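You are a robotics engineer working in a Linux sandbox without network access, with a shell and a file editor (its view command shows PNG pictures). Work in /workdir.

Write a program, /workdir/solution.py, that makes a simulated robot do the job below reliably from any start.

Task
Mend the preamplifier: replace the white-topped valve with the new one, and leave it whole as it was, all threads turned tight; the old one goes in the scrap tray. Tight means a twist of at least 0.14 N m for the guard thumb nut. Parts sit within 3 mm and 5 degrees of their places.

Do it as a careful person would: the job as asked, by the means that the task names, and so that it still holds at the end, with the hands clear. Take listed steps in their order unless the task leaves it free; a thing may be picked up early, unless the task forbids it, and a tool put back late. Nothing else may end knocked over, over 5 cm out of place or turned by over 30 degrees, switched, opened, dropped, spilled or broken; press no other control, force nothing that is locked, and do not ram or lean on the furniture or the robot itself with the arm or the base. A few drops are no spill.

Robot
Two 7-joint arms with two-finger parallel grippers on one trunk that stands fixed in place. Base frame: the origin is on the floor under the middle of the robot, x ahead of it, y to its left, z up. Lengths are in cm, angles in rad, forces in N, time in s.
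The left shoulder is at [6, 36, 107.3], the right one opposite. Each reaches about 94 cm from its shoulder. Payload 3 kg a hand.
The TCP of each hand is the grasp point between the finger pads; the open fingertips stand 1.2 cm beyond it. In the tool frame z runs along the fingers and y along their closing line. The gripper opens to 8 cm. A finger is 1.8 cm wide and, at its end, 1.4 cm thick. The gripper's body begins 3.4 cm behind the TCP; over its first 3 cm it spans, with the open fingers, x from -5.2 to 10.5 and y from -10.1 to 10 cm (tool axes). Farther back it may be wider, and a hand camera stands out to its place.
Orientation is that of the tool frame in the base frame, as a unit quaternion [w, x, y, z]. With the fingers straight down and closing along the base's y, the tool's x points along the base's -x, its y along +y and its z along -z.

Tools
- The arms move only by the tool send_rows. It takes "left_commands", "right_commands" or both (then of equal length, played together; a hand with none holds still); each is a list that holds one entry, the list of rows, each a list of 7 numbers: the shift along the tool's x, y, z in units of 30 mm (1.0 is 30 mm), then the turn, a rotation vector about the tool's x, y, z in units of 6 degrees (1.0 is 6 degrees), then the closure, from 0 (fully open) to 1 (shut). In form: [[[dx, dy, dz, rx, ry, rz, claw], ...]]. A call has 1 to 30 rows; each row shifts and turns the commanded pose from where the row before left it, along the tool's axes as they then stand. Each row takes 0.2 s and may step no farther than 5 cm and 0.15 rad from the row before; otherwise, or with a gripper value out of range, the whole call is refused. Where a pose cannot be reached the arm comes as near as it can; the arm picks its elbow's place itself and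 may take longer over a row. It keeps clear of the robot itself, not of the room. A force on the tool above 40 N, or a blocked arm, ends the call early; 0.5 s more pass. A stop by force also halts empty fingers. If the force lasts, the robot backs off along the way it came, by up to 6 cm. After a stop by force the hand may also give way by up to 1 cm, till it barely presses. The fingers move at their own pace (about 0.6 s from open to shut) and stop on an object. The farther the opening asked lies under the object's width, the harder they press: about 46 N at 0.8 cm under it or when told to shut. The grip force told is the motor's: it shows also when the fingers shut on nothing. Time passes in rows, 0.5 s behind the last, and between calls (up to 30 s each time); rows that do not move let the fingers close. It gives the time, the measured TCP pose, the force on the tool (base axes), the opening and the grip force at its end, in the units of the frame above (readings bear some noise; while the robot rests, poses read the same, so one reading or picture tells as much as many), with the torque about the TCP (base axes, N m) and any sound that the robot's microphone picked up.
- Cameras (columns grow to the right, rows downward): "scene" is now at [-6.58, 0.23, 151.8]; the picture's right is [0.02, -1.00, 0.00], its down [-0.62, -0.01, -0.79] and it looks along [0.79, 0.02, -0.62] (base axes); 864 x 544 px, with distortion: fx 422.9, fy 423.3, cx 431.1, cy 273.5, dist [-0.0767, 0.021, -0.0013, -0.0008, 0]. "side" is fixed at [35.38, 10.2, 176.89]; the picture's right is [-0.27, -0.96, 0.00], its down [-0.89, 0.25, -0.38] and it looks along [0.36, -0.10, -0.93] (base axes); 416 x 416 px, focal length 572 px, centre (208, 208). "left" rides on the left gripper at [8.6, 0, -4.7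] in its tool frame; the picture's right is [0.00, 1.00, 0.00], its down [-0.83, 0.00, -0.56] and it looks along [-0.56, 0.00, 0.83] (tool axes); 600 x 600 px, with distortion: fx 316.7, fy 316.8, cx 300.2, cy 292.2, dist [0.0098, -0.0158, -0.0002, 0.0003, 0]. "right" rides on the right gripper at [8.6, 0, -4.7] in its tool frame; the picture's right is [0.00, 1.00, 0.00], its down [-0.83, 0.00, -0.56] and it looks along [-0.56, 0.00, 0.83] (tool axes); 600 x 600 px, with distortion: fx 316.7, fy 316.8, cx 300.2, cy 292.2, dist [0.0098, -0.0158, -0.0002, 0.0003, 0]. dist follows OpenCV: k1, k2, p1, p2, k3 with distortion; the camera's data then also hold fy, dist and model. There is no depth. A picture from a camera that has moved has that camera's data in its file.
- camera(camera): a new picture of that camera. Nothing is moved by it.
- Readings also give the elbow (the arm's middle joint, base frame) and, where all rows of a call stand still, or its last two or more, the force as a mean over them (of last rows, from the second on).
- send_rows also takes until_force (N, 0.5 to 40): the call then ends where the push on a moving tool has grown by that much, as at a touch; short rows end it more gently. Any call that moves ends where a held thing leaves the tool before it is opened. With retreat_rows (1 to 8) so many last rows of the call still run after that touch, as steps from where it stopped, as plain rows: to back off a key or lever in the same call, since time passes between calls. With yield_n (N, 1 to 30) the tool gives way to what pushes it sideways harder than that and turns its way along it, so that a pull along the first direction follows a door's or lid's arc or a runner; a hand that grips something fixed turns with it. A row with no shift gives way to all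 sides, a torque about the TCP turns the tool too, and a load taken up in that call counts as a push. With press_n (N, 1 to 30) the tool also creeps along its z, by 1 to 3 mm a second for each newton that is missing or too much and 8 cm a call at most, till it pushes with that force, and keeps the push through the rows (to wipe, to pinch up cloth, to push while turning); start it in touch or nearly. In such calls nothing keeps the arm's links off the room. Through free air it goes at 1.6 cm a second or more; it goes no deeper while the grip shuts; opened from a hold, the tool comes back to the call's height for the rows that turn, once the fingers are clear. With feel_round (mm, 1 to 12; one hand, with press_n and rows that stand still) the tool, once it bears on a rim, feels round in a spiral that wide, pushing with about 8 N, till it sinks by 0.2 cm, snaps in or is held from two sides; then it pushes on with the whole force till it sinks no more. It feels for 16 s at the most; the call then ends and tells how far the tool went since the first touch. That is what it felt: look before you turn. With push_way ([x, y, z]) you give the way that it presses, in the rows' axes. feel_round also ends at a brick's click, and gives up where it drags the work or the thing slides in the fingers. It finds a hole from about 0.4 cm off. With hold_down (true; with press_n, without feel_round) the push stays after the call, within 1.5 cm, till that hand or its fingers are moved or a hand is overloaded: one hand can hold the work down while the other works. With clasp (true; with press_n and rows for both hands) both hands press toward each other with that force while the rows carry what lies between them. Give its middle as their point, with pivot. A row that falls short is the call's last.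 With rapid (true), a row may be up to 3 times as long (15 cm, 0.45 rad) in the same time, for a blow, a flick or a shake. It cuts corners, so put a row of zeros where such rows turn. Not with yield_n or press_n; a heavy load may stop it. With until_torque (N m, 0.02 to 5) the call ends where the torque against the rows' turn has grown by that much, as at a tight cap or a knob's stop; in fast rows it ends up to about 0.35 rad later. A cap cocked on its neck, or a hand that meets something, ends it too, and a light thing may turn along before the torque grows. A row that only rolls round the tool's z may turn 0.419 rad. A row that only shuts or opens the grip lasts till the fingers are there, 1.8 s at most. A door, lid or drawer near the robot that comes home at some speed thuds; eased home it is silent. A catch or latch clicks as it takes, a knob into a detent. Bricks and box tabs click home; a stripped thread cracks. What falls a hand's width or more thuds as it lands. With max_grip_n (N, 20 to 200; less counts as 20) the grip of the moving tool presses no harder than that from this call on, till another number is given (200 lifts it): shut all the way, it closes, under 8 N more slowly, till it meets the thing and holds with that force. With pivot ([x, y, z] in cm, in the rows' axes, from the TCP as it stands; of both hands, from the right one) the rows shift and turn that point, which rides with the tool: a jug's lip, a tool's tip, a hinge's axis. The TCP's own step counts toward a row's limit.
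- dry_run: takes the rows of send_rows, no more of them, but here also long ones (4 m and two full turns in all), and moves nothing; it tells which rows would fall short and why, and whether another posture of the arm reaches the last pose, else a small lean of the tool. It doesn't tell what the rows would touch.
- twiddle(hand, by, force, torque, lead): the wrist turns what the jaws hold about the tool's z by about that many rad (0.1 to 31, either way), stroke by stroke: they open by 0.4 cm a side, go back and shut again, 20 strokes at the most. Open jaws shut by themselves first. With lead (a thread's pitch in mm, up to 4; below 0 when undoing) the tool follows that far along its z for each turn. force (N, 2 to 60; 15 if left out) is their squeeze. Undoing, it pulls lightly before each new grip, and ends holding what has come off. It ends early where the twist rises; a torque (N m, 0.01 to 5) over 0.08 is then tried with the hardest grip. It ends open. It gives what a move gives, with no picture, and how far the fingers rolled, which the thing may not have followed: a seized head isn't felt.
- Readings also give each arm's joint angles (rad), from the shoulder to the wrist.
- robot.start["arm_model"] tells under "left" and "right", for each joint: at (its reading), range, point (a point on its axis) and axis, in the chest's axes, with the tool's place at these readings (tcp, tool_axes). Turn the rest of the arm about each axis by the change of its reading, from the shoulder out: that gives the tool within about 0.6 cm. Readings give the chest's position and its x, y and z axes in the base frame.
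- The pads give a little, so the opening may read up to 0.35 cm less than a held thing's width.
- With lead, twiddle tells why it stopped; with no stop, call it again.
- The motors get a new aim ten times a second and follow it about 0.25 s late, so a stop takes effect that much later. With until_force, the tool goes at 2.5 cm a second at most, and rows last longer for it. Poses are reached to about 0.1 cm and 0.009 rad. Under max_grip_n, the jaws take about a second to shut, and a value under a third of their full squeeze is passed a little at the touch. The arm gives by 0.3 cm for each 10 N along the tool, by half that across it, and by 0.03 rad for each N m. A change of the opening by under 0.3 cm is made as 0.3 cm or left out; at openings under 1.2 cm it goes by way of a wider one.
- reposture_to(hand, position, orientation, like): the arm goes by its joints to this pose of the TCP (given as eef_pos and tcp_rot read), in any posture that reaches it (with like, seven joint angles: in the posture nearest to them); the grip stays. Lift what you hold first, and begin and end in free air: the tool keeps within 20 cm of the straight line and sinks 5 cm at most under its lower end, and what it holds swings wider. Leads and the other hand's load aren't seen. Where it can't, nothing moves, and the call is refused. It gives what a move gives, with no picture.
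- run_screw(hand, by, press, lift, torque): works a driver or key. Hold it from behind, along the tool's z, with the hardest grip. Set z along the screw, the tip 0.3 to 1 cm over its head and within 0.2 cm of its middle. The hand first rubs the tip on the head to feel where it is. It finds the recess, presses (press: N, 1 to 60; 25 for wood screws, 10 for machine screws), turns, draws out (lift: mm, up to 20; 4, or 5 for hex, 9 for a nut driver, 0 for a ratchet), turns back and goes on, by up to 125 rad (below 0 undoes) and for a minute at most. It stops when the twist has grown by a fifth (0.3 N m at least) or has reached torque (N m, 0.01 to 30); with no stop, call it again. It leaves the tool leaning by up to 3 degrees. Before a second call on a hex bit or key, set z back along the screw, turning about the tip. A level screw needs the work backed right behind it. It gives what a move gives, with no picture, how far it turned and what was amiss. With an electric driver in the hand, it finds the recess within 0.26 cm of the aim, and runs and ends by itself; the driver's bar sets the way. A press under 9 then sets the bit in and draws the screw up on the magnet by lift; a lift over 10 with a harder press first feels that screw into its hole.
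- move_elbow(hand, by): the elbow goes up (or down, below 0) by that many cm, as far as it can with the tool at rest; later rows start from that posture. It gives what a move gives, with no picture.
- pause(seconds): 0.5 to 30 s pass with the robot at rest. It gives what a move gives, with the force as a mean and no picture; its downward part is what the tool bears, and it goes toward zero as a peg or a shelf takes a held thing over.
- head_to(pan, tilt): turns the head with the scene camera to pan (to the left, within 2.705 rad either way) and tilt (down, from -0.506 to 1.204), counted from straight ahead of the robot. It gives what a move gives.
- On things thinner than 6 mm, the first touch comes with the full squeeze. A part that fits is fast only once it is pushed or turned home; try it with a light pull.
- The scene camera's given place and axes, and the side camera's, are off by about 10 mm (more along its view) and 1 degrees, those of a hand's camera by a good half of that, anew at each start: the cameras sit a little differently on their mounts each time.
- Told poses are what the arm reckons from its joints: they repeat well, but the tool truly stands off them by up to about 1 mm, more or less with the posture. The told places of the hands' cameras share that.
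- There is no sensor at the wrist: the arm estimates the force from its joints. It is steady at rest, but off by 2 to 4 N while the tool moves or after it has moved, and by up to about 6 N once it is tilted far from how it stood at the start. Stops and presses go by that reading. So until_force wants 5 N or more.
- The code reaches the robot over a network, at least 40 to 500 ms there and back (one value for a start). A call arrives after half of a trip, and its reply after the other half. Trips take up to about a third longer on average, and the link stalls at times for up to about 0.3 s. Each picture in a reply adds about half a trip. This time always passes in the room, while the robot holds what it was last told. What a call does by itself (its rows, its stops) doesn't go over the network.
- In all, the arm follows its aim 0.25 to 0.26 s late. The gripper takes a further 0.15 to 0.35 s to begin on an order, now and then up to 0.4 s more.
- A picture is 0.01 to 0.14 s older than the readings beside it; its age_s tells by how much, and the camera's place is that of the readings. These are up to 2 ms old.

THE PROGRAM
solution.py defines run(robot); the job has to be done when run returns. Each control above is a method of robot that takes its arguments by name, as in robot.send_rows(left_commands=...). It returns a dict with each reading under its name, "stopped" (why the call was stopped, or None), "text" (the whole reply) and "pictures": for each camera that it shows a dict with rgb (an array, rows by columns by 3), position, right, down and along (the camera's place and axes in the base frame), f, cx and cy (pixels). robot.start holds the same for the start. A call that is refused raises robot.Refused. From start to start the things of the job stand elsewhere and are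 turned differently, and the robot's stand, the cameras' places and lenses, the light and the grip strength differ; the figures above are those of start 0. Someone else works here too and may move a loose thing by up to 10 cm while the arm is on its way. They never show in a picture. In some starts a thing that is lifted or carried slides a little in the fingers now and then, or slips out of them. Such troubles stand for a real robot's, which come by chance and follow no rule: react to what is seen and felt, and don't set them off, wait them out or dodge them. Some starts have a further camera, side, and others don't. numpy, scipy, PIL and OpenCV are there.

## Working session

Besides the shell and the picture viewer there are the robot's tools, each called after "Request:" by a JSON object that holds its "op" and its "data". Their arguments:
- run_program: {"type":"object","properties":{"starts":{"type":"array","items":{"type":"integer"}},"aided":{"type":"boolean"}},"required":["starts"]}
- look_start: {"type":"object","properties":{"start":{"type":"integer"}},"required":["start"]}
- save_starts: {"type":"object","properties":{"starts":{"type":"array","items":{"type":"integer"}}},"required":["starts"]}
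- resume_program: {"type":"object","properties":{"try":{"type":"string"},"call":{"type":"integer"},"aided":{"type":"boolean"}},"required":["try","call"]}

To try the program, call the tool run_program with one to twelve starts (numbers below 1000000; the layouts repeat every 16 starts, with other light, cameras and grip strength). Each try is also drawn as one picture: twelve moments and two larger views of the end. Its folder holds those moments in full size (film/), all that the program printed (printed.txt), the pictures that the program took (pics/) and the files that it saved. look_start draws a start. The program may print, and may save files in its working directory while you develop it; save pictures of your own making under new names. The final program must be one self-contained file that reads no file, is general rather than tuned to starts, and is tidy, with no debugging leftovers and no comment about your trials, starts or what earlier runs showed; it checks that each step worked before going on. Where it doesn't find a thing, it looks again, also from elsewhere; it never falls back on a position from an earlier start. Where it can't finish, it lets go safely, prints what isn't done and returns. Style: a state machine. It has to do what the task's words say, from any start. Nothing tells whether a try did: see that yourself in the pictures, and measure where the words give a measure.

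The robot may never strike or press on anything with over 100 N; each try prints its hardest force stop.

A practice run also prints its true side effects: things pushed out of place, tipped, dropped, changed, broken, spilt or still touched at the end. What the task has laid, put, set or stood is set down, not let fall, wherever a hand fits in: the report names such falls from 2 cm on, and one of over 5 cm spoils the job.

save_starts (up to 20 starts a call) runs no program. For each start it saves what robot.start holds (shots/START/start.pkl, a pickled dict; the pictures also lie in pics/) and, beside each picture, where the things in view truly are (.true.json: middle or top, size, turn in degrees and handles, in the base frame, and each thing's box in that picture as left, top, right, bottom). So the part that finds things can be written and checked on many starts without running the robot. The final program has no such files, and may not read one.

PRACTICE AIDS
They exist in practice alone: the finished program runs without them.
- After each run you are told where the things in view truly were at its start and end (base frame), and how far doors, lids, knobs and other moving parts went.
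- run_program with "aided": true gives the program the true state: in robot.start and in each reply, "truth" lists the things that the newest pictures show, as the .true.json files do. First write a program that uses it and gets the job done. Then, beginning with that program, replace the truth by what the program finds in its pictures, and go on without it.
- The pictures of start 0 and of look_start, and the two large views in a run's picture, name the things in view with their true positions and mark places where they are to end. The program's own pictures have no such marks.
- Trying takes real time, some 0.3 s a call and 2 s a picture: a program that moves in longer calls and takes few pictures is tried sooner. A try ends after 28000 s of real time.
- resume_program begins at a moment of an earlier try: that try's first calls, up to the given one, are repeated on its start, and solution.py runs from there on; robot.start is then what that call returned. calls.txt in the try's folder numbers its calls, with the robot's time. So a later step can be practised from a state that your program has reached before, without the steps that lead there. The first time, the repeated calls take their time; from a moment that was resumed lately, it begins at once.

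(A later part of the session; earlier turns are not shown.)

```bash
cd /workdir; ls; wc -l src/*.py; cat dev/inject.txt; cat dev/build.sh; cat dev/mclay.py
```

```text
__pycache__
dev
pics
runs
shots
solution.py
src
start0
summ.py
    15 src/00_head.py
   237 src/10_geometry.py
   147 src/15_parts.py
   257 src/20_vision.py
   235 src/30_arm.py
   261 src/40_room.py
   606 src/50_skills.py
   562 src/60_job.py
  2320 total
{}
#!/bin/bash
# build.sh [dev]: concatenates src into solution.py; with "dev" appends the logging hooks
cd /workdir; cat src/*.py > solution.py
if [ "$1" = dev ]; then sed "s/@INJECT@/$(cat dev/inject.txt)/" dev/hooks.py >> solution.py; fi
python -m py_compile solution.py
"""coverage of start layouts with the new valve close to things: mclay.py LAYOUTS trials"""
_argv = __import__("sys").argv
_s = open("/workdir/dev/plan.py").read(); exec(_s[:_s.index('if __name__ == "__main__"')])
tot = Counter()
for n in eval(_argv[1]):
    J[0] = j = load(f"/workdir/dev/st/{n}.pkl", n); rng = np.random.default_rng(n); a0 = j.amp.pose[:3, 3]; tree = KDTree(j.room.clutter)
    for k in range(int(_argv[2])):
        while True:
            j.holder.pose = pose(a0 + (rng.uniform(-3, 8), rng.uniform(13, 19), 0)) @ turn(EZ, rng.uniform(0, 90))
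            dy = rng.uniform(9, 22) if rng.random() < 0.85 else -rng.uniform(9, 18)
            j.new.pose = pose(a0 + (rng.uniform(-5, 9), dy, 0)) @ turn(EZ, rng.uniform(0, 360)) @ VALVE.rest
            P, H = carry(j.new.pose, VALVE.skin), carry(j.holder.pose, HOLDER.skin)
            d = distance(j.room.bodies([j.new]), P).min()
            if 0.5 < d < 2.5 and tree.query(P)[0].min() > 1.0 and tree.query(H)[0].min() > 1.0 and j.room.inset(P).min() > 1: break
        t = time.process_time(); part = j.new; P = [PINCHES[0]]
        if j.choose(part, VALVE_CROSSWISE): v = "direct"
        elif any(j.choose(part, j.roomiest(a, part, P), arms=[a], lifts=(3, 0)) for a in sorted(j.arms, key=lambda arm: np.linalg.norm(arm.shoulder - part.middle))): v = "aslant"
        else:
            r, b, m = max((j.plan_drag(a, part, [g for p in P for g in p.samples], BEARINGS[VALVE]) for a in j.arms), key=lambda p: p[0])
            v = "drag" if r > -np.inf else "NONE"
            print(n, k, v, (part.middle - a0).round(1), "yaw", round(heading(part.pose[:3, 2])), "holder", (j.holder.middle - a0).round(1)[:2], f"d {d:.1f}", *((m, "gap", b.width, "lean", round(between((part.pose @ b.pose)[:3, 2], -EZ))) if b else ()), f"{time.process_time() - t:.0f}s", flush=True)
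            pickle.dump((n, j.new.pose, j.holder.pose), open(f"/tmp/lay_{n}_{k}.pkl", "wb"))
        tot[v] += 1
print(tot)
```

```bash
cd /workdir; cat src/00_head.py src/15_parts.py src/50_skills.py
```

```text
import itertools
from collections import Counter
from contextlib import suppress
from enum import Enum
from functools import reduce
from typing import NamedTuple

import cv2
import numpy as np
from scipy.ndimage import binary_opening
from scipy.sparse import coo_matrix
from scipy.sparse.csgraph import connected_components
from scipy.spatial import KDTree
from scipy.spatial.transform import Rotation

# ---------------------------------------------------------------- the parts


class Kind:
    """One sort of part: its shapes, points inside it by their tint, how it rests on the bench, and the yaws to look for.

    A part that is propped up on something tells as `level` what it is when it lies flat.
    """

    def __init__(self, shapes, tints, rest=np.eye(4), yaws=(0,), level=None):
        self.shapes, self.tints, self.rest, self.yaws = shapes, tints, rest, yaws
        self.level, self.propped = level or self, level is not None
        self.skin = skin(shapes, 0.7)
        self.middle = np.vstack(list(tints.values())).mean(0)
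        self.round = len(yaws) == 1

    def tilted(self, axis, angles):
        """The kinds for this one, propped up by these angles about a level axis."""
        return [Kind(self.shapes, self.tints, resting(turn(axis, angle) @ self.rest, self.skin), range(0, 360, 15), self)
                for angle in angles]

    def nearest_likeness(self, T, before):
        """The turn about its own axis that leaves a part at T looking the same and brings it nearest to `before`."""
        period = 1 if self.round else self.yaws.stop if self.yaws.start == 0 else 360
        if before is None or period == 360:
            return np.eye(4)
        return turn(EZ, period * round(heading((inv(T) @ before)[:3, 0]) / period))

    def border(self, T):
        """Points on the bench just outside the part's footprint."""
        P = carry(T, self.skin)
        hull = cv2.convexHull(P[:, :2].astype(np.float32))[:, 0]
        rim = np.vstack([np.linspace(a, b, 12) for a, b in zip(hull, np.roll(hull, -1, 0))])
        run = np.cumsum(np.linalg.norm(np.diff(rim, axis=0, prepend=rim[:1]), axis=1))
        rim = rim[np.searchsorted(run, np.linspace(0, run[-1], 20, endpoint=False))]
        out = unit(np.roll(rim, -1, 0) - np.roll(rim, 1, 0))[:, ::-1] * (1, -1)
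        return np.column_stack([rim + 1.1 * out, np.full(len(rim), P[:, 2].min())])


STUD_Y, STUD_TOP, SOCKET_TOP, CHASSIS_TOP = 5.6, 15.5, 6.05, 4.45
AMP = Kind(
    [Box((-3.82, -7.95, 0), (7.19, 7.95, CHASSIS_TOP)), Box((4.17, -3.94, CHASSIS_TOP), (6.88, 3.94, 8.41)),
     Box((-4.9, -6.45, 1.55), (-3.82, -1.7, 3.15), plain=True), Round(1.66, CHASSIS_TOP, SOCKET_TOP),
     *[s for y in (-STUD_Y, STUD_Y) for s in (Round(0.5, CHASSIS_TOP, 13.4, y=y, rims=(False, True)),
                                              Round(0.24, 13.4, STUD_TOP - 0.1, y=y, rims=(False, False)))]],
    {"pale": np.vstack([lattice([-3], [-0.5, 1.5, 3.5, 7], [3]), lattice([-3, 0, 3], [-7.2, 7.2], [3.8])]),
     "grey": lattice([5.5], [-3, 0, 3], [7.5])},
    yaws=range(-30, 31, 6))
NUT = Kind(
    [Round(0.65, 0, 0.39, plain=True), Round(1.05, 0.39, 1.51), Hole(0.25, 1.51)],
    {"brass": lattice([-0.55, 0.55], [-0.55, 0.55], [0.6, 1.1])})
LYING_NUT = Kind(
    [Round(0.62, 0, 0.39, rims=(True, False)), Round(1.03, 0.39, 1.51), Hole(0.25, 1.51), Hole(0.25, 0, facing=-1)],
    NUT.tints, shift(z=1.05) @ turn(EY, 90) @ shift(z=-0.85), range(0, 360, 30))
UPTURNED_NUT = Kind(LYING_NUT.shapes, NUT.tints, shift(z=1.51) @ turn(EY, 180))
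PLATE = Kind(
    [Box((-2.18, -6.8, 0), (2.18, 6.8, 0.98)), Hole(1.19, 0.98), Hole(0.33, 0.98, y=-STUD_Y), Hole(0.33, 0.98, y=STUD_Y)],
    {"dark": lattice([-1.5, 1.5], [-6, -3, 0, 3, 6], [0.5])},
    yaws=range(0, 180, 10))
SHIELD = Kind(
    [Round(1.92, 0, 8.55), Round(1.8, 8.55, 8.65, plain=True), Hole(1.03, 8.65)],
    {"grey": circle((0, 0, 8.65), 1.4, 0.7)[0], "dim": lattice([-0.25, 0.25], [-0.25, 0.25], [8.65])})
LYING_SHIELD = Kind(
    [*SHIELD.shapes, Hole(1.68, 0, facing=-1)],
    {"grey": lattice([-0.9, 0.9], [-0.9, 0.9], [0.8, 3, 5.5, 7.8])},
    shift(z=1.92) @ turn(EY, 90) @ shift(z=-4.3), range(0, 360, 15))
VALVE = Kind(
    [Round(0.38, 0, 1.4, rims=(False, False)), Round(0.92, 0.4, 1.4, rims=(False, False)), Round(1.53, 1.4, 3.38),
     Round(1.39, 3.38, 7.0, rims=(False, False)), Dome(1.39, 7.0, 1.2)],
    {"black": lattice([-0.7, 0.7], [-0.7, 0.7], [1.9, 2.8]), "grey": lattice([-0.4, 0.4], [-0.4, 0.4], [1, 4.2, 5.6, 7])},
    shift(z=1.55) @ turn(EY, 92.4) @ shift(z=-4.1), range(0, 360, 15))
HOLDER = Kind(
    [Box((-2.5, -2.5, 0), (2.5, 2.5, 2.0)), Hole(1.04, 2.0)],
    {"shade": lattice([-0.3, 0.3], [-0.3, 0.3], [2]), "wood": circle((0, 0, 2), 1.85, 0.9)[0]},
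    yaws=range(0, 90, 15))
IN_HOLDER = shift(z=0.6)
FULL_HOLDER = Kind(
    HOLDER.shapes,
    {"grey": lattice([-0.5, 0.5], [-0.5, 0.5], [4.5, 6, 7.5])},
    yaws=HOLDER.yaws)
TRAY_INSIDE, TRAY_RIM = np.array([5.7, 3.2, 0.4]), 2.4
TRAY = Kind(
    [Box((-6.17, -3.6, 0), (6.17, 3.6, 2.2))],
    {"red": lattice([-5.2, -2, 2, 5.2], [-2.7, 0, 2.7], [1.2])},
    yaws=range(0, 180, 12))
TUMBLED = {NUT: [LYING_NUT, UPTURNED_NUT], SHIELD: [LYING_SHIELD]}
PROPPED = {PLATE: PLATE.tilted(EX, (11, 28, 48)) + PLATE.tilted(EY, (22, 55)),
           VALVE: VALVE.tilted(EY, (-45, -20, 20, 45)), SHIELD: LYING_SHIELD.tilted(EY, (-45, -20, 20, 45))}


class Part:
    """A thing of the job. It rides on its parent (another part or a hand) or stands on the bench by itself."""

    def __init__(self, name, kind, parent=None, local=None):
        self.name, self.kind, self.parent, self.local = name, kind, parent, local
        self.seat, self.lost, self.dropped, self.pull = local, parent is None, False, EZ
        self.kinds = (kind, *TUMBLED.get(kind, ()))

    @property
    def base(self):
        """The lowest of the parts that it rides on, or itself."""
        return self.parent.base if isinstance(self.parent, Part) else self

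    @property
    def placed(self):
        """Whether it has been seen anywhere yet."""
        return self.base.local is not None

    @property
    def known(self):
        return not self.base.lost

    @property
    def pose(self):
        return self.local if self.parent is None else self.parent.pose @ self.local

    @pose.setter
    def pose(self, T):
        self.local = T if self.parent is None else inv(self.parent.pose) @ T

    @property
    def body(self):
        return self.kind.shapes, self.pose

    @property
    def middle(self):
        return carry(self.pose, self.kind.middle)

    def attach(self, parent, T=None):
        T = self.pose if T is None else T
        self.parent, self.lost, self.dropped = parent, False, False
        self.pose = T


def finger_shapes(gap, grow=0.0):
    """The fingers, in the tool frame."""
    return [Box((-0.92 - grow, s * (gap / 2 - grow), z0), (0.92 + grow, s * (gap / 2 + thick + grow), z1 + grow))
            for s in (-1, 1) for z0, z1, thick in ((-0.8, 1.2, 1.5), (-1.8, -0.8, 2.1), (-3.4, -1.8, 2.65))]


PALM = [Box((-2.6, -10.2, -6.0), (2.6, 10.2, -3.4))]
HAND = [*PALM, Box((-3.2, -10.3, -10.5), (3.2, 10.3, -6.0)), Box((-5.4, -1.8, -10.0), (-2.0, 1.8, -5.6)),
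        Box((6.8, -1.6, -7.0), (10.6, 1.6, -3.2)), Box((3.0, -1.0, -12.0), (9.0, 1.0, -6.5)),
        Round(4.6, -14.0, -10.0), Round(5.6, -26.0, -14.0)]
HAND_SKIN = skin(HAND, 2.0)


# ---------------------------------------------------------------- looking, taking and putting


class Grip(NamedTuple):
    """A way to hold a part: the hand's pose in the part's frame, and the width between the fingers.

    The fingers come down `slack` wider than that, and off that pose by `askew` where room is scarce.
    A grip that turns a part over tells as `rest` how it sets the part down.
    """
    pose: np.ndarray
    width: float
    cost: float = 0.0
    slack: float = 1.8
    askew: np.ndarray = np.eye(4)
    rest: np.ndarray = None

    @property
    def opening(self):
        return self.width + self.slack

    @property
    def approach(self):
        return self.pose @ self.askew


class Pinch:
    """A family of grips on a part as it rests: the pads meet between two points, with the hand at one of the yaws.

    A row of numbers picks one: the yaw, the share of the way between the points, the hand's lean and roll, where the
    part sits across and along the pads, and by what angle and distance the fingers come down askew.
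    """

    def __init__(self, kind, width, a, b, yaws, roll=0, skew=7):
        self.kind, self.width, self.ends, self.yaws = kind, width, np.array([a, b], float), yaws
        self.low, self.high = np.array([(0, 0, -45, -roll, -0.5, 0.1, -skew, -0.4), (0, 1, 80, roll, 0.5, 0.85, skew, 0.4)])
        self.samples = self.grips(np.array([(yaw, share, lean, 0, 0, 0.4, 0, 0) for yaw in yaws[::1 + len(yaws) // 12]
                                            for share, lean in ((0.5, 0), (0.15, 30), (0.85, 30))]))

    def grips(self, rows):
        yaw, share, lean, roll, across, short, skew, aside = rows.T
        upright = pose(self.ends[0] + np.outer(share, self.ends[1] - self.ends[0])) @ turn(EZ, yaw)
        hands = upright @ turn(EX, roll) @ turn(EY, lean) @ DOWN @ pose(np.outer(across, EX) - np.outer(short, EZ))
        lowest = lambda P: (hands[:, 2, :3] @ P.T).min(1) + hands[:, 2, 3]
        hands[:, 2, 3] += np.maximum(0, 0.15 - lowest(skin(finger_shapes(self.width), 9)))
        steep = lowest(HAND_SKIN) < 0.5
        rests = turn(EZ, yaw) @ turn(EY, np.clip(lean, -15, 45) - lean) @ turn(EZ, -yaw) @ self.kind.rest
        costs = np.abs(rows[:, 1:] - (0.5, 0, 0, 0, 0.3, 0, 0)) @ (0.2, 0.004, 0.01, 0.8, 0.6, 0.03, 0.6) + 0.5 * steep
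        return [Grip(T, self.width, cost, 0.8, askew, rest if tipped else None) for T, cost, askew, rest, tipped
                in zip(inv(self.kind.rest) @ hands, costs, turn(EZ, skew) @ pose(np.outer(aside, EY)), rests, steep)]


class Socket(NamedTuple):
    """How a part goes home: the depth that it sinks, and how it is turned (degrees) for each try."""
    depth: float
    turns: tuple = (0, 0, 0)


class Seat(NamedTuple):
    """A place on `base` that may catch a falling part, and the play that it has there (cm, degrees)."""
    base: Part
    local: np.ndarray
    play: tuple = (0.1, 0.1, 0.15, 0, 0, 0)

    @property
    def pose(self):
        return self.base.pose @ self.local


class Replan(Trouble):
    """Things have changed, and the step has to be thought out anew."""


def from_above(height, width, yaws=range(0, 360, 15), cost=0.0):
    return [Grip(shift(z=height) @ turn(EZ, yaw) @ DOWN, width, cost) for yaw in yaws]


def all_round(T, step=15):
    return [T @ turn(EZ, yaw) for yaw in range(0, 360, step)]


class Worker:
    """The two arms at the bench, with what they can do to any part."""

    def __init__(self, robot, parts):
        readings = dict(robot.start)
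        self.arms = [Arm(robot, name, readings) for name in ("left", "right")]
        self.room = Room(self.arms, parts)
        self.grips, self.way_out = {}, None

    def other(self, arm):
        return self.arms[1 - self.arms.index(arm)]

    def nearest_arm(self, p):
        return min(self.arms, key=lambda arm: np.linalg.norm(arm.shoulder - p))

    def riders(self, part):
        return [rider for rider in self.room.parts if rider.parent is part]

    def carried(self, part):
        """The bodies that ride on a part, in its own frame."""
        return [(rider.kind.shapes, rider.local) for rider in self.riders(part)]

    # ------------------------------------------------------------ moving about

    def travel(self, arm, goal, alone=True):
        """Takes the hand to a pose through free air; with `alone`, the other hand makes room first."""
        if alone and apart(self.other(arm).pose, self.other(arm).home)[0] > 3:
            self.go_home(self.other(arm))
        if self.room.clearance(arm, goal[None], arm.gap, self.room.burden(arm)).min() < -0.2:
            raise Trouble(f"the {arm.name} hand has no room where it is to go")
        poses = Trip(self.room, arm, goal).plan()
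        if poses is None and (goal is arm.home or self.room.load(arm)):
            arm.play(self.room.wriggle(arm), until_force=2 * TOUCH)
            poses = Trip(self.room, arm, goal).plan()
        if poses is None and goal is not arm.home:
            self.go_home(arm)
            poses = Trip(self.room, arm, goal).plan()
        if poses is None:
            raise Trouble(f"the {arm.name} arm has no free way")
        arm.follow(poses)
        far, angle = apart(arm.pose, goal)
        if far > 1.0 or angle > 3:
            raise Trouble(f"the {arm.name} arm fell short by {far:.1f} cm and {angle:.0f} degrees")

    def go_home(self, arm):
        self.travel(arm, arm.home, alone=False)
        if not self.room.load(arm) and np.abs(arm.reading("joint angles") - arm.home_joints).max() > 0.5:
            x, y, z, w = Rotation.from_matrix(arm.home[:3, :3]).as_quat()
            arm.call("reposture_to", hand=arm.name, position=arm.home[:3, 3].tolist(), orientation=[w, x, y, z],
                     like=arm.home_joints.tolist())

    def back_out(self):
        """Leaves a tight place by the way the hand came in."""
        if self.way_out:
            (arm, place), self.way_out = self.way_out, None
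            arm.move(pose(place, arm.pose[:3, :3]), cm=1.0)

    # ------------------------------------------------------------ looking

    def look(self, arm):
        """Takes a picture; it also shows how the hand's load sits in the fingers."""
        view = arm.picture()
        view.masks.append(self.other(arm).body)
        self.check_hold(arm, view)
        view.masks += [part.body for part in self.room.parts if part.parent in self.arms]
        view.sort_colours(self.room.wood, self.room.bodies())
        return view

    def gaze(self, arm, target, yaw, far=24.0, tilt=0.0, roll=0.0):
        """Looks at a point with the hand at about that yaw and tilt. Gives the view, or None if no pose will do."""
        outward, poses, costs = turn(EZ, heading(target - arm.shoulder)), [], []
        for more, farther, aside in itertools.product((0, 12, 24, 36), (0, 4, 9), (0, -20, 20)):
            lean = outward @ turn(EY, -tilt - more) @ turn(EX, roll) @ inv(outward)
            poses.append(pose(target) @ lean @ turn(EZ, yaw + aside) @ DOWN @ pose(-carry(MOUNT, (0, 0, far + farther))))
            costs.append(more / 40 + farther / 15 + abs(aside) / 40)
        rating = self.room.ease(arm, poses, arm.gap, 0, [self.other(arm)]) - costs
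        clear = self.room.clearance(arm, np.array(poses), arm.gap, self.room.burden(arm), [self.other(arm)])
        rating[clear.min(0) < 1.5] = -np.inf
        if rating.max() == -np.inf:
            return None
        self.travel(arm, poses[rating.argmax()])
        return self.look(arm)

    def vantage(self, arm, part):
        """A pose a short straight move away from which the camera sees enough of a part past the fingers and their load."""
< truncated lines 328-495 >
...  rating = np.full((len(grips), len(poses)), -np.inf)
        for opening in {grip.opening for grip in grips}:
            rows = [k for k, grip in enumerate(grips) if grip.opening == opening]
            hands = np.concatenate([np.array(poses) @ grips[k].approach for k in rows])
            rating[rows] = self.room.ease(arm, hands, opening, lift, [part, self.other(arm)], joint_room).reshape(len(rows), -1)
        return rating

    def suit(self, part, poses, ways):
        """How easily a part could be taken in the best of the ways (an arm and its grips), were it at each of the poses."""
        return np.max([self.rate(arm, part, poses, [grip], 4)[0] - grip.cost for arm, grips in ways for grip in grips], 0)

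    def choose(self, part, grips, goals=(), arms=None, lifts=(4, 4), joint_room=0.45):
        """The best arm and grip to take a part with, such that it can be put at one of the goals; or None."""
        self.need(part)
        best = -np.inf, None
        for arm in arms or self.arms:
            taking = self.rate(arm, part, [part.pose], grips, lifts[0], joint_room)[:, 0]
            usable = [grip for grip, rating in zip(grips, taking) if rating > -np.inf]
            taking = taking[taking > -np.inf]
            putting = self.rate(arm, part, goals, usable, lifts[1]).max(1) if len(goals) else taking
            for grip, a, b in zip(usable, taking, putting):
                effort = grip.cost + 0.002 * sum(apart(arm.pose, part.pose @ grip.pose)) + 0.1 * self.arms.index(arm)
                best = max(best, (min(a, b) + 0.3 * max(a, b) - effort, (arm, grip)), key=lambda option: option[0])
        return best[1]

    def roomiest(self, arm, part, pinches):
        """Searches the families for the grips that keep farthest from what lies round a part."""
        dice, grips = self.room.dice, []
        for pinch in pinches:
            tried = dice.uniform(pinch.low, pinch.high, (2400, 8))
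            tried[:, 0] = dice.choice(pinch.yaws, len(tried))
            for scatter in np.geomspace(0.2, 0.015, 10):
                found = pinch.grips(tried)
                merit, hand = self.rate_pinches(arm, part, found)
                best = np.argsort(-merit)[:30]
                if scatter < 0.1 and merit[best[-1]] > 0.35:
                    break
                varied = np.repeat(tried[best], 12, 0)
                varied[:, 1:] = np.clip(dice.normal(varied, scatter * (pinch.high - pinch.low)), pinch.low, pinch.high)[:, 1:]
                tried = np.vstack([tried[best], varied])
            grips += [found[k] for k in best if hand[k] > 0.4]
        return grips + [grip._replace(cost=grip.cost - 0.5, slack=1.8, askew=np.eye(4)) for grip in grips]

    def rate_pinches(self, arm, part, grips):
        """For grips of one width: a rating that goes by their tightest spot, and the room of the hand's body."""
        hands = part.pose @ np.array([grip.approach for grip in grips])
        free = lambda poses: self.room.clearance(arm, poses, grips[0].opening, spare=[part, *self.arms])
        hand, fingers = np.minimum(free(hands), free(raised(hands, 3)))
        hand = np.minimum(hand, gaps([(HAND, np.eye(4))], hands, carry(part.pose, part.kind.skin))[0] + 0.2)
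        tightest = np.minimum(hand - 0.4, fingers)
        merit = np.minimum(tightest, 0.4) + (0.05 * np.minimum(hand, 2.5) - [0.15 * grip.cost for grip in grips]) * np.clip(tightest / 0.2, 0.2, 1)
        best = np.argsort(-merit)[:600]
        room, forearms = arm.reach(hands[best], 3)
        merit[best] += 5 * ((room > 0.15) & (self.room.forearm_room(arm, forearms) > 0.5))
        return merit - 5, hand

    def reach_for(self, arm, part, grip, lift=4):
        """Brings the open fingers round a part. Where they come near the bench, they feel for it and keep just off it."""
        arm.jaws(grip.opening)
        self.travel(arm, raised(part.pose @ grip.approach, lift))
        view = self.review(arm, part.base)
        if part.parent:
            T, support = self.measure([view], part, 0.15)
            if support > 0.25:
                part.pose = T
        arm.settle(raised(part.pose @ grip.approach, lift))
        self.way_out = arm, arm.pose[:3, 3]
        arm.creep(part.pose @ grip.approach)
        views = [self.look(arm)] + ([view] if grip.slack > 1 else [])
        T, support = self.measure(views, part, 0.12 if grip.slack > 1 else 0.3, rise=0.1)
        if support < 0.2:
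            self.drop(part)
            raise Trouble(f"the {part.name} is not between the fingers")
        part.pose = T
        hand = part.pose @ grip.pose if grip.slack > 1 else arm.pose
        if carry(hand, skin(finger_shapes(grip.opening), 9))[:, 2].min() < self.room.height + 0.3:
            arm.feel(raised(hand, -0.2), 0.1)
            hand = raised(hand, max(0, arm.pose[2, 3] + 0.2 - hand[2, 3]))
            arm.move(hand)
        arm.settle(hand)

    def close_on(self, arm, part, grip):
        """Shuts the fingers, which square the part up between them."""
        arm.jaws(0)
        if abs(arm.gap - grip.width) > 0.45:
            gap = arm.gap
            arm.jaws(grip.opening)
            raise Trouble(f"the fingers shut to {gap:.1f} cm, which is not the {part.name}")
        off = inv(arm.pose) @ part.pose @ grip.pose
        part.attach(arm, arm.pose @ twist(np.r_[off[:3, 3] * (1, 0, 1), rotvec(off) * EY]) @ inv(grip.pose))
        self.grips[part], part.kind, part.pull = grip, part.kind.level, arm.down

    def lift(self, arm, height):
        """Draws the load straight up, gently at first."""
        start, self.way_out = arm.pose, (arm, arm.pose[:3, 3] + height * EZ)
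        arm.move(raised(start, min(height, 2.4)), cm=0.3)
        self.way_out = None
        if height > 2.4:
            arm.move(raised(start, height), cm=1.0)
        self.look(arm)

    def take(self, part, grips, goals=(), arms=None, lifts=(4, 4)):
        """Gets a part into a hand, unless it is there. Gives the arm, or None if no grip will do."""
        if part.parent in self.arms:
            return part.parent
        choice = self.choose(part, grips, goals, arms, lifts)
        if choice is None:
            return None
        arm, grip = choice
        self.reach_for(arm, part, grip, min(lifts[0], 5))
        self.close_on(arm, part, grip)
        self.lift(arm, lifts[0])
        return arm

    # ------------------------------------------------------------ putting

    def best_goal(self, part, goals, lift, costs=0.0, joint_room=0.45):
        arm, hands = part.parent, np.array(goals) @ inv(part.local)
        turning = np.array([apart(arm.pose, hand)[1] for hand in hands])
        rating = self.room.ease(arm, hands, self.grips[part].opening, lift, [self.other(arm)], joint_room) - costs - 0.002 * turning
        return goals[rating.argmax()] if rating.max() > -np.inf else None

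    def let_go(self, part, parent, T, lift):
        arm = part.parent
        arm.jaws(self.grips[part].opening)
        part.attach(parent, T)
        self.way_out = arm, arm.pose[:3, 3] + lift * EZ
        self.back_out()

    def free_place(self, part, rest, keep_from, merit):
        """The best pose at which to set a held part down on the bench, or None."""
        arm, places = part.parent, self.room.places(2.0, 2.5)
        places = places[np.linalg.norm(places - arm.shoulder, axis=1) < 88]
        goals = np.concatenate([pose(places) @ turn(EZ, yaw) @ rest for yaw in range(0, 360, 30)])
        free = gaps([(part.kind.shapes, np.eye(4))], goals, self.room.obstacles(arm, self.arms))[0]
        corners = goals[:, None, :3, :3] @ skin(part.kind.shapes, 20)[..., None]
        inset = self.room.inset(corners[..., 0] + goals[:, None, :3, 3]).min(1)
        costs = (0.015 * np.linalg.norm(goals[:, :3, 3] - part.middle, axis=1) - np.minimum(free, 4) / 2 - np.minimum(inset, 4.5) / 3
                 + sum(np.maximum(0, room - np.linalg.norm((goals[:, :3, 3] - p)[:, :2], axis=1)) / 3 for p, room in keep_from))
        order = [k for k in np.argsort(costs) if free[k] > 1.0 and inset[k] > 0.8]
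        for first in range(0, len(order), 400):
            some = order[first:first + 400]
            goal = self.best_goal(part, raised(goals[some], 0.15), 4, costs[some] - (merit(goals[some]) if merit else 0))
            if goal is not None:
                return raised(goal, -0.15)
        return None

    def park(self, part, keep_from=(), merit=None):
        """Sets a held part down on a free place of the bench.

        `keep_from` lists points with the room that they need, and `merit` rates poses for what is to come.
        """
        arm, rest = part.parent, self.grips[part].rest
        goal = None if rest is None else self.free_place(part, resting(rest, part.kind.skin), keep_from, None)
        turned = goal is not None
        if not turned:
            goal = self.free_place(part, part.kind.rest, keep_from, merit)
        if goal is None:
            raise Trouble(f"there is no room to set the {part.name} down")
        self.travel(arm, raised(goal @ inv(part.local), 4))
        view = self.review(arm)
        under = np.vstack([part.kind.border(goal), carry(goal, part.kind.skin) * (1, 1, 0) + self.room.height * EZ])
        under = under[view.shows(under, self.room.bodies())]
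        if len(under) > 10 and view.tint("wood", under, lambda image: cv2.dilate(image, np.ones((13, 13)))).mean() < 0.8:
            raise Trouble(f"the place for the {part.name} is not free")
        self.way_out = arm, arm.pose[:3, 3]
        arm.creep(raised(goal @ inv(part.local), 0.7))
        self.set_down(part, goal)
        self.let_go(part, None, pose((part.pose[:3, 3] - goal[:3, 3]) * (1, 1, 0)) @ goal, 4)
        if turned:
            self.drop(part)

    def set_down(self, part, goal):
        arm = part.parent
        for _ in range(3):
            touched = arm.feel(raised(goal @ inv(part.local), -0.6), 0.15)
            self.check_hold(arm)
            if not touched or part.pose[2, 3] - goal[2, 3] < 0.3:
                return
            self.look(arm)
        raise Trouble(f"the {part.name} does not come down to its place")

    def line_up(self, part, base, local, height):
        """Looks at `base` afresh and holds a part at a height over its place there."""
        arm = part.parent
        hand = lambda: base.pose @ local @ inv(part.local)
        self.travel(arm, raised(hand(), height + 1.6))
        arm.settle(self.vantage(arm, base), 0.5)
        T, support = self.measure([self.review(arm, base)], base, 0.1)
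        if support > 0.3:
            base.pose = T
        arm.settle(raised(hand(), height + 1.6), 0.5)
        self.way_out = arm, arm.pose[:3, 3]
        arm.settle(raised(hand(), height), 0.06)

    def sink(self, part, goal, within):
        """Lowers a held part; where it lands on a rim, it feels round for the way in. Tells whether it went down."""
        arm = part.parent
        height = lambda: part.pose[2, 3] - goal[2, 3]
        for _ in range(4):
            before = height()
            arm.feel(raised(arm.pose, -height() - 0.5))
            for step in (lambda: arm.press(8, 5), lambda: self.look(arm), lambda: arm.press(9, 2, feel_round=4)):
                self.check_hold(arm)
                if height() < within:
                    return True
                step()
            self.check_hold(arm)
            if height() < within or height() > before - 0.25:
                break
        return height() < within

    def feel_in(self, part, base, local, socket):
        """Lowers a held part into its place on `base`, and gives its pose there."""
        self.need(base)
        for yaw in socket.turns:
            self.line_up(part, base, local @ turn(EZ, yaw), socket.depth + 0.4)
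            if self.sink(part, base.pose @ local, min(socket.depth / 2, 0.5)):
                return base.pose @ local
            self.back_out()
        raise Trouble(f"the {part.name} does not go into its place")

    def snap_home(self, part, forces):
        """Pushes a held part straight down till its push fit takes."""
        arm = part.parent
        for force in forces:
            arm.press(force, 8)
            if "snap" in arm.readings["text"]:
                return
        raise Trouble(f"the {part.name} does not snap home")

    def plan_drag(self, arm, part, grips, bearings):
        """How to bear on a part and where to draw it, such that one of the grips gains room: (rating, bearing, move)."""
        spare, shares = [part, *self.arms], np.linspace(0, 1, 5)
        rating = self.rate(arm, part, [part.pose], bearings, 2)[:, 0] - [bearing.cost for bearing in bearings]
        bearings = [bearings[k] for k in np.argsort(-rating)[:40] if rating[k] > -np.inf]
        if not bearings:
            return -np.inf, None, None
        moves = np.vstack([circle((0, 0, 0), far, far / 3.5)[0] for far in (2, 3.5, 5)])
        things = self.room.obstacles(arm, spare)
        free = [gaps([(part.kind.shapes, np.eye(4))], pose(u * moves) @ part.pose, things)[0] for u in shares]
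        inset = self.room.inset(carry(part.pose, part.kind.skin) + np.vstack([moves, 0 * EX])[:, None]).min(1)
        room = [self.room.clearance(arm, pose(moves) @ part.pose @ grip.pose, grip.opening, spare=spare) for grip in grips]
        room = np.minimum(np.array(room), 1.2).sum(1)
        gain = (room.max(0) + room.mean(0)) / 3 + np.minimum(inset[:-1], 3) / 8 - 0.03 * np.linalg.norm(moves, axis=1)
        gain[(np.min(free, 0) < np.minimum(free[0], 0.4) - 0.15) | (inset[:-1] < min(1, inset[-1]))] = -np.inf
        rating = np.min([self.rate(arm, part, pose(u * moves) @ part.pose, bearings, 2) for u in shares[::2]], 0) / 2 + 2 * gain
        rating -= [[bearing.cost] for bearing in bearings]
        row, column = np.unravel_index(rating.argmax(), rating.shape)
        return rating.max(), bearings[row], moves[column]

    def drag(self, part, grips, bearings):
        """Bears on a hemmed-in part with the fingertips and draws it to where one of the grips has room."""
        rating, bearing, move, arm = max(((*self.plan_drag(arm, part, grips, bearings), arm) for arm in self.arms),
                                         key=lambda plan: plan[0])
        if rating == -np.inf:
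            raise Trouble(f"the {part.name} can't be reached")
        hand = lambda height: raised(part.pose @ bearing.pose, height)
        arm.jaws(bearing.opening)
        self.travel(arm, hand(2))
        self.review(arm, part)
        arm.settle(hand(2))
        self.way_out = arm, arm.pose[:3, 3]
        arm.creep(hand(0.5))
        arm.feel(hand(-0.9), 0.1)
        arm.press(7, 3)
        height = arm.pose[2, 3]
        for _ in range(5):
            if arm.pose[2, 3] > height - 0.4:
                arm.press(7, 5, move / 5)
        part.pose, part.lost = pose(move) @ part.pose, True
        self.way_out = arm, np.r_[arm.pose[:2, 3], height + 2]
        self.back_out()
        arm.jaws(5)
```

```bash
cd /workdir; sed -n 160,340p src/50_skills.py
```

```text
            return None
        self.travel(arm, poses[rating.argmax()])
        return self.look(arm)

    def vantage(self, arm, part):
        """A pose a short straight move away from which the camera sees enough of a part past the fingers and their load."""
        T, load = arm.pose, self.room.burden(arm)
        moves = carry(turn(EZ, heading((T @ MOUNT)[:3, 2])), lattice((0, -2, -4, -7, -10, 3), (0, -5, 5), (0, 3, -1)))
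        poses = pose(moves) @ T
        P = (carry(part.pose, part.kind.skin[::3]) - poses[:, None, :3, 3]) @ T[:3, :3]
        Q = carry(inv(MOUNT), P)
        covered = hidden([(PALM + finger_shapes(arm.gap), np.eye(4)), load], MOUNT[:3, 3], P)
        share = ((np.abs(Q[..., :2]) < 0.85 * Q[..., 2:]).all(-1) & ~covered).mean(1)
        free = np.min([self.room.clearance(arm, pose(u * moves) @ T, arm.gap, load) for u in (0.3, 0.65, 1)], (0, 1))
        _, room, forearms = arm.chain.step(np.tile(arm.reading("joint angles"), (len(poses), 1)), poses)
        margins = np.array([free - 1.5, room - 0.1, self.room.forearm_room(arm, forearms), arm.elbow_room - arm.side * forearms[:, 0, 1]])
        brink = np.maximum(0, 5 - self.room.inset(self.room.load(arm).middle + moves))
        rating = np.minimum(share, 0.6) - 0.012 * np.linalg.norm(moves, axis=1) - 0.015 * brink
        return poses[np.where((margins >= np.minimum(margins[:, :1], 0)).all(0), rating, -np.inf).argmax()]

    def measure(self, views, part, spread=0.4, riders=(), rise=0.0):
        """Fits a standing part to the views. Gives its pose and how much of its outline the views bear out.

        `rise` allows for the camera's height being off, which would throw a close view out sideways.
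        """
        group = [part, *riders]
        move, support = fit(views, [member.body for member in group], pose(part.middle),
                            (spread, spread, rise, 0, 0, 0 if part.kind.round else 8 * spread), self.room.bodies(group))
        return raised(move @ part.pose, -move[2, 3]), support

    def confirm(self, views, part, wanted=False):
        """Whether a part is still where it was; None if the views can't tell."""
        riders = self.riders(part)
        alike = resemblance(views, part.kind, part.pose, self.room.bodies([part, *riders]), [rider.body for rider in riders])
        if alike is None and not wanted:
            return None
        T, support = self.measure(views, part, riders=riders)
        close = np.linalg.norm(views[0].eye[:3, 3] - part.middle) < 17
        if support * max(0.8 if alike is None else alike, 0.6 if close else 0.25) ** 0.5 > 0.3:
            part.pose = T
            return True
        return None if not wanted and alike > 0.35 else False

    def seek(self, views, part, radius=None, least=0.47):
        """Searches the views for a part, within `radius` of where it was or wherever the bench is free.

        One that has fallen may lie on another part, have toppled or be propped up on something.
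        """
        places = self.room.places(0.5)
        if part.dropped:
            places = np.vstack([places, self.room.ledges([part])])
        places = places[np.linalg.norm((places - part.middle)[:, :2], axis=1) < radius if radius else self.room.vacant(places)]
        others, carried = self.room.bodies([part, *self.riders(part)]), self.carried(part)
        find = lambda kind: (kind, *search(views, kind, places, others, carried, 12 if part.dropped and not kind.propped else 7))
        finds = list(map(find, part.kinds if part.dropped else [part.kind]))
        if part.dropped and radius and max(rating for *_, rating in finds) < 0.62:
            finds += map(find, PROPPED.get(part.kinds[0], ()))
        kind, T, rating = max(finds, key=lambda found: found[2])
        part.lost = rating < least
        if not part.lost:
            part.kind, part.pose = kind, T @ kind.nearest_likeness(T, part.local)
        return not part.lost

    def review(self, arm, wanted=None, view=None):
        """Brings all that a picture shows close by up to date."""
        view, moved = view or self.look(arm), []
        for part in self.room.parts:
            near = part.parent is None and part.known and np.linalg.norm(part.middle - view.eye[:3, 3]) < 35
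            if near or part is wanted:
                before = part.middle
                if self.confirm([view], part, part is wanted) is False:
                    part.lost = part.dropped or not self.seek([view], part, 14)
                if part.lost or np.linalg.norm(part.middle - before) > 1.0:
                    moved.append(part.name)
        if moved:
            raise Replan(f"not where it was: the {', the '.join(moved)}")
        return view

    def take_stock(self, centre, views=()):
        """Looks the bench over till every loose part is accounted for, or all the ways to look are used up."""
        loose, views = [part for part in self.room.parts if part.parent is None], list(views)
        for yaw, least in ((0, 0.47), (50, 0.44), (-50, 0.38)):
            for dy in (22, -22) if yaw or not views else ():
                lost = [part.middle for part in loose if part.lost and part.placed]
                target = centre + (0, dy, 0) if not (yaw and lost) else lost[0] * (1, 1, 0) + (0, dy / 4, self.room.height)
                arm = self.nearest_arm(target + (0, dy / 2, 0))
                views.append(self.gaze(arm, target, yaw * arm.side, 32, 10))
            views = [view for view in views if view]
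            for part in loose:
                if views and not part.lost and self.confirm(views, part) is False:
                    part.lost = True
            for part in loose:
                if views and part.lost and part.placed:
                    part.dropped |= bool(yaw) and part.kinds[0] in (*TUMBLED, *PROPPED)
                    self.seek(views, part, 18, least)
                if views and part.lost and (yaw or not part.placed):
                    self.seek(views, part, None, least)
            if not any(part.lost for part in loose):
                break

    def look_closely(self, target):
        arm = self.nearest_arm(target)
        return list(filter(None, [self.gaze(arm, target, yaw * arm.side, 21) for yaw in (0, -70)]))

    def rate_seat(self, views, part, seat):
        """How well the views bear out that a part sits in a seat, and its pose there."""
        T = seat.pose @ part.kind.nearest_likeness(seat.pose, part.pose)
        middle, play = T @ pose(part.kind.skin.mean(0)), np.array(seat.play)
        move, support = fit(views, [(part.kind.shapes, T)], middle, play, self.room.bodies())
        strayed = (np.abs((inv(middle) @ move @ middle)[:3, 3]) > 2 * play[:3] + 0.1).any()
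        return 0.0 if strayed else support - 0.04 * np.count_nonzero(play[3:]), move @ T

    def look_below(self, part, seats):
        """Looks where a part fell, and first at the seats nearby that may have caught it. Gives the views."""
        off = lambda seat: np.linalg.norm((seat.pose[:3, 3] - part.middle)[:2])
        seats, views = sorted((seat for seat in seats if off(seat) < 10), key=off), []
        if seats:
            views = self.look_closely(carry(seats[0].pose, part.kind.middle))
        if views:
            rating, T, seat = max(((*self.rate_seat(views, part, seat), seat) for seat in seats), key=lambda found: found[0])
            if rating > 0.55:
                part.attach(seat.base, T)
                return views
        return views + self.look_closely(part.middle)

    def need(self, *parts):
        missing = [part.base.name for part in parts if not part.known]
        if missing:
            raise Trouble(f"not to be found: the {', the '.join(missing)}")

    def drop(self, part):
        """Notes that a part has fallen, to somewhere below where it was."""
        spot, part.kind = part.middle, part.kinds[0]
        rest = part.kind.rest
        part.attach(None, pose((spot - carry(rest, part.kind.middle)) * (1, 1, 0) + self.room.height * EZ) @ rest)
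        part.lost = part.dropped = True

    def check_hold(self, arm, view=None):
        """Makes sure that the hand still has its load and, with a view, measures how that sits in the fingers."""
        part = self.room.load(arm)
        if part is None:
            return
        if arm.gap < self.grips[part].width - 0.7:
            self.drop(part)
            raise Replan(f"the {part.name} slipped out of the fingers")
        if view is not None:
            part.local = pose(self.slide(arm, part, view)) @ part.local
            part.pull = arm.down

    def slide(self, arm, part, view):
        """How far a load has slid along the finger pads. It goes the way it is pulled now, or was when last seen."""
        axes, best = frame((0, 0, 0), np.cross(EY, arm.down), EY, arm.down), (0.25, np.zeros(3))
        ways = [arm.down] + [part.pull] * (between(arm.down, part.pull) > 20)
        for guess in [np.zeros(3), *(far * way for way in ways for far in (0.7, 1.4, 2.1))]:
            about = arm.pose @ pose(guess) @ axes
            move, support = fit([view], [(part.kind.shapes, arm.pose @ pose(guess) @ part.local)], about,
                                (0.1, 0.1, 0.3, 1.5, 1.5, 1.5), self.room.bodies())
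            slid = (inv(arm.pose @ axes) @ move @ about)[:3, 3]
            best = max(best, (support - 0.12 * guess.any(), slid), key=lambda option: option[0])
        return carry(axes, best[1] * (np.abs(best[1]) > (0.35, np.inf, 0.22)))

    def holds(self, part, grips):
        """Whether a part is in a hand by one of the grips."""
        return part.parent in self.arms and any(self.grips[part] is grip for grip in grips)

    def has_slid(self, part):
        """How far a held part is from where it was gripped."""
        return np.linalg.norm((part.local @ self.grips[part].pose)[:3, 3])

    # ------------------------------------------------------------ taking

    def rate(self, arm, part, poses, grips, lift, joint_room=0.45):
        """How easily the arm gets at the part with each grip (rows), were it at each of the poses (columns)."""
        rating = np.full((len(grips), len(poses)), -np.inf)
        for opening in {grip.opening for grip in grips}:
            rows = [k for k, grip in enumerate(grips) if grip.opening == opening]
            hands = np.concatenate([np.array(poses) @ grips[k].approach for k in rows])
            rating[rows] = self.room.ease(arm, hands, opening, lift, [part, self.other(arm)], joint_room).reshape(len(rows), -1)
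        return rating

    def suit(self, part, poses, ways):
```

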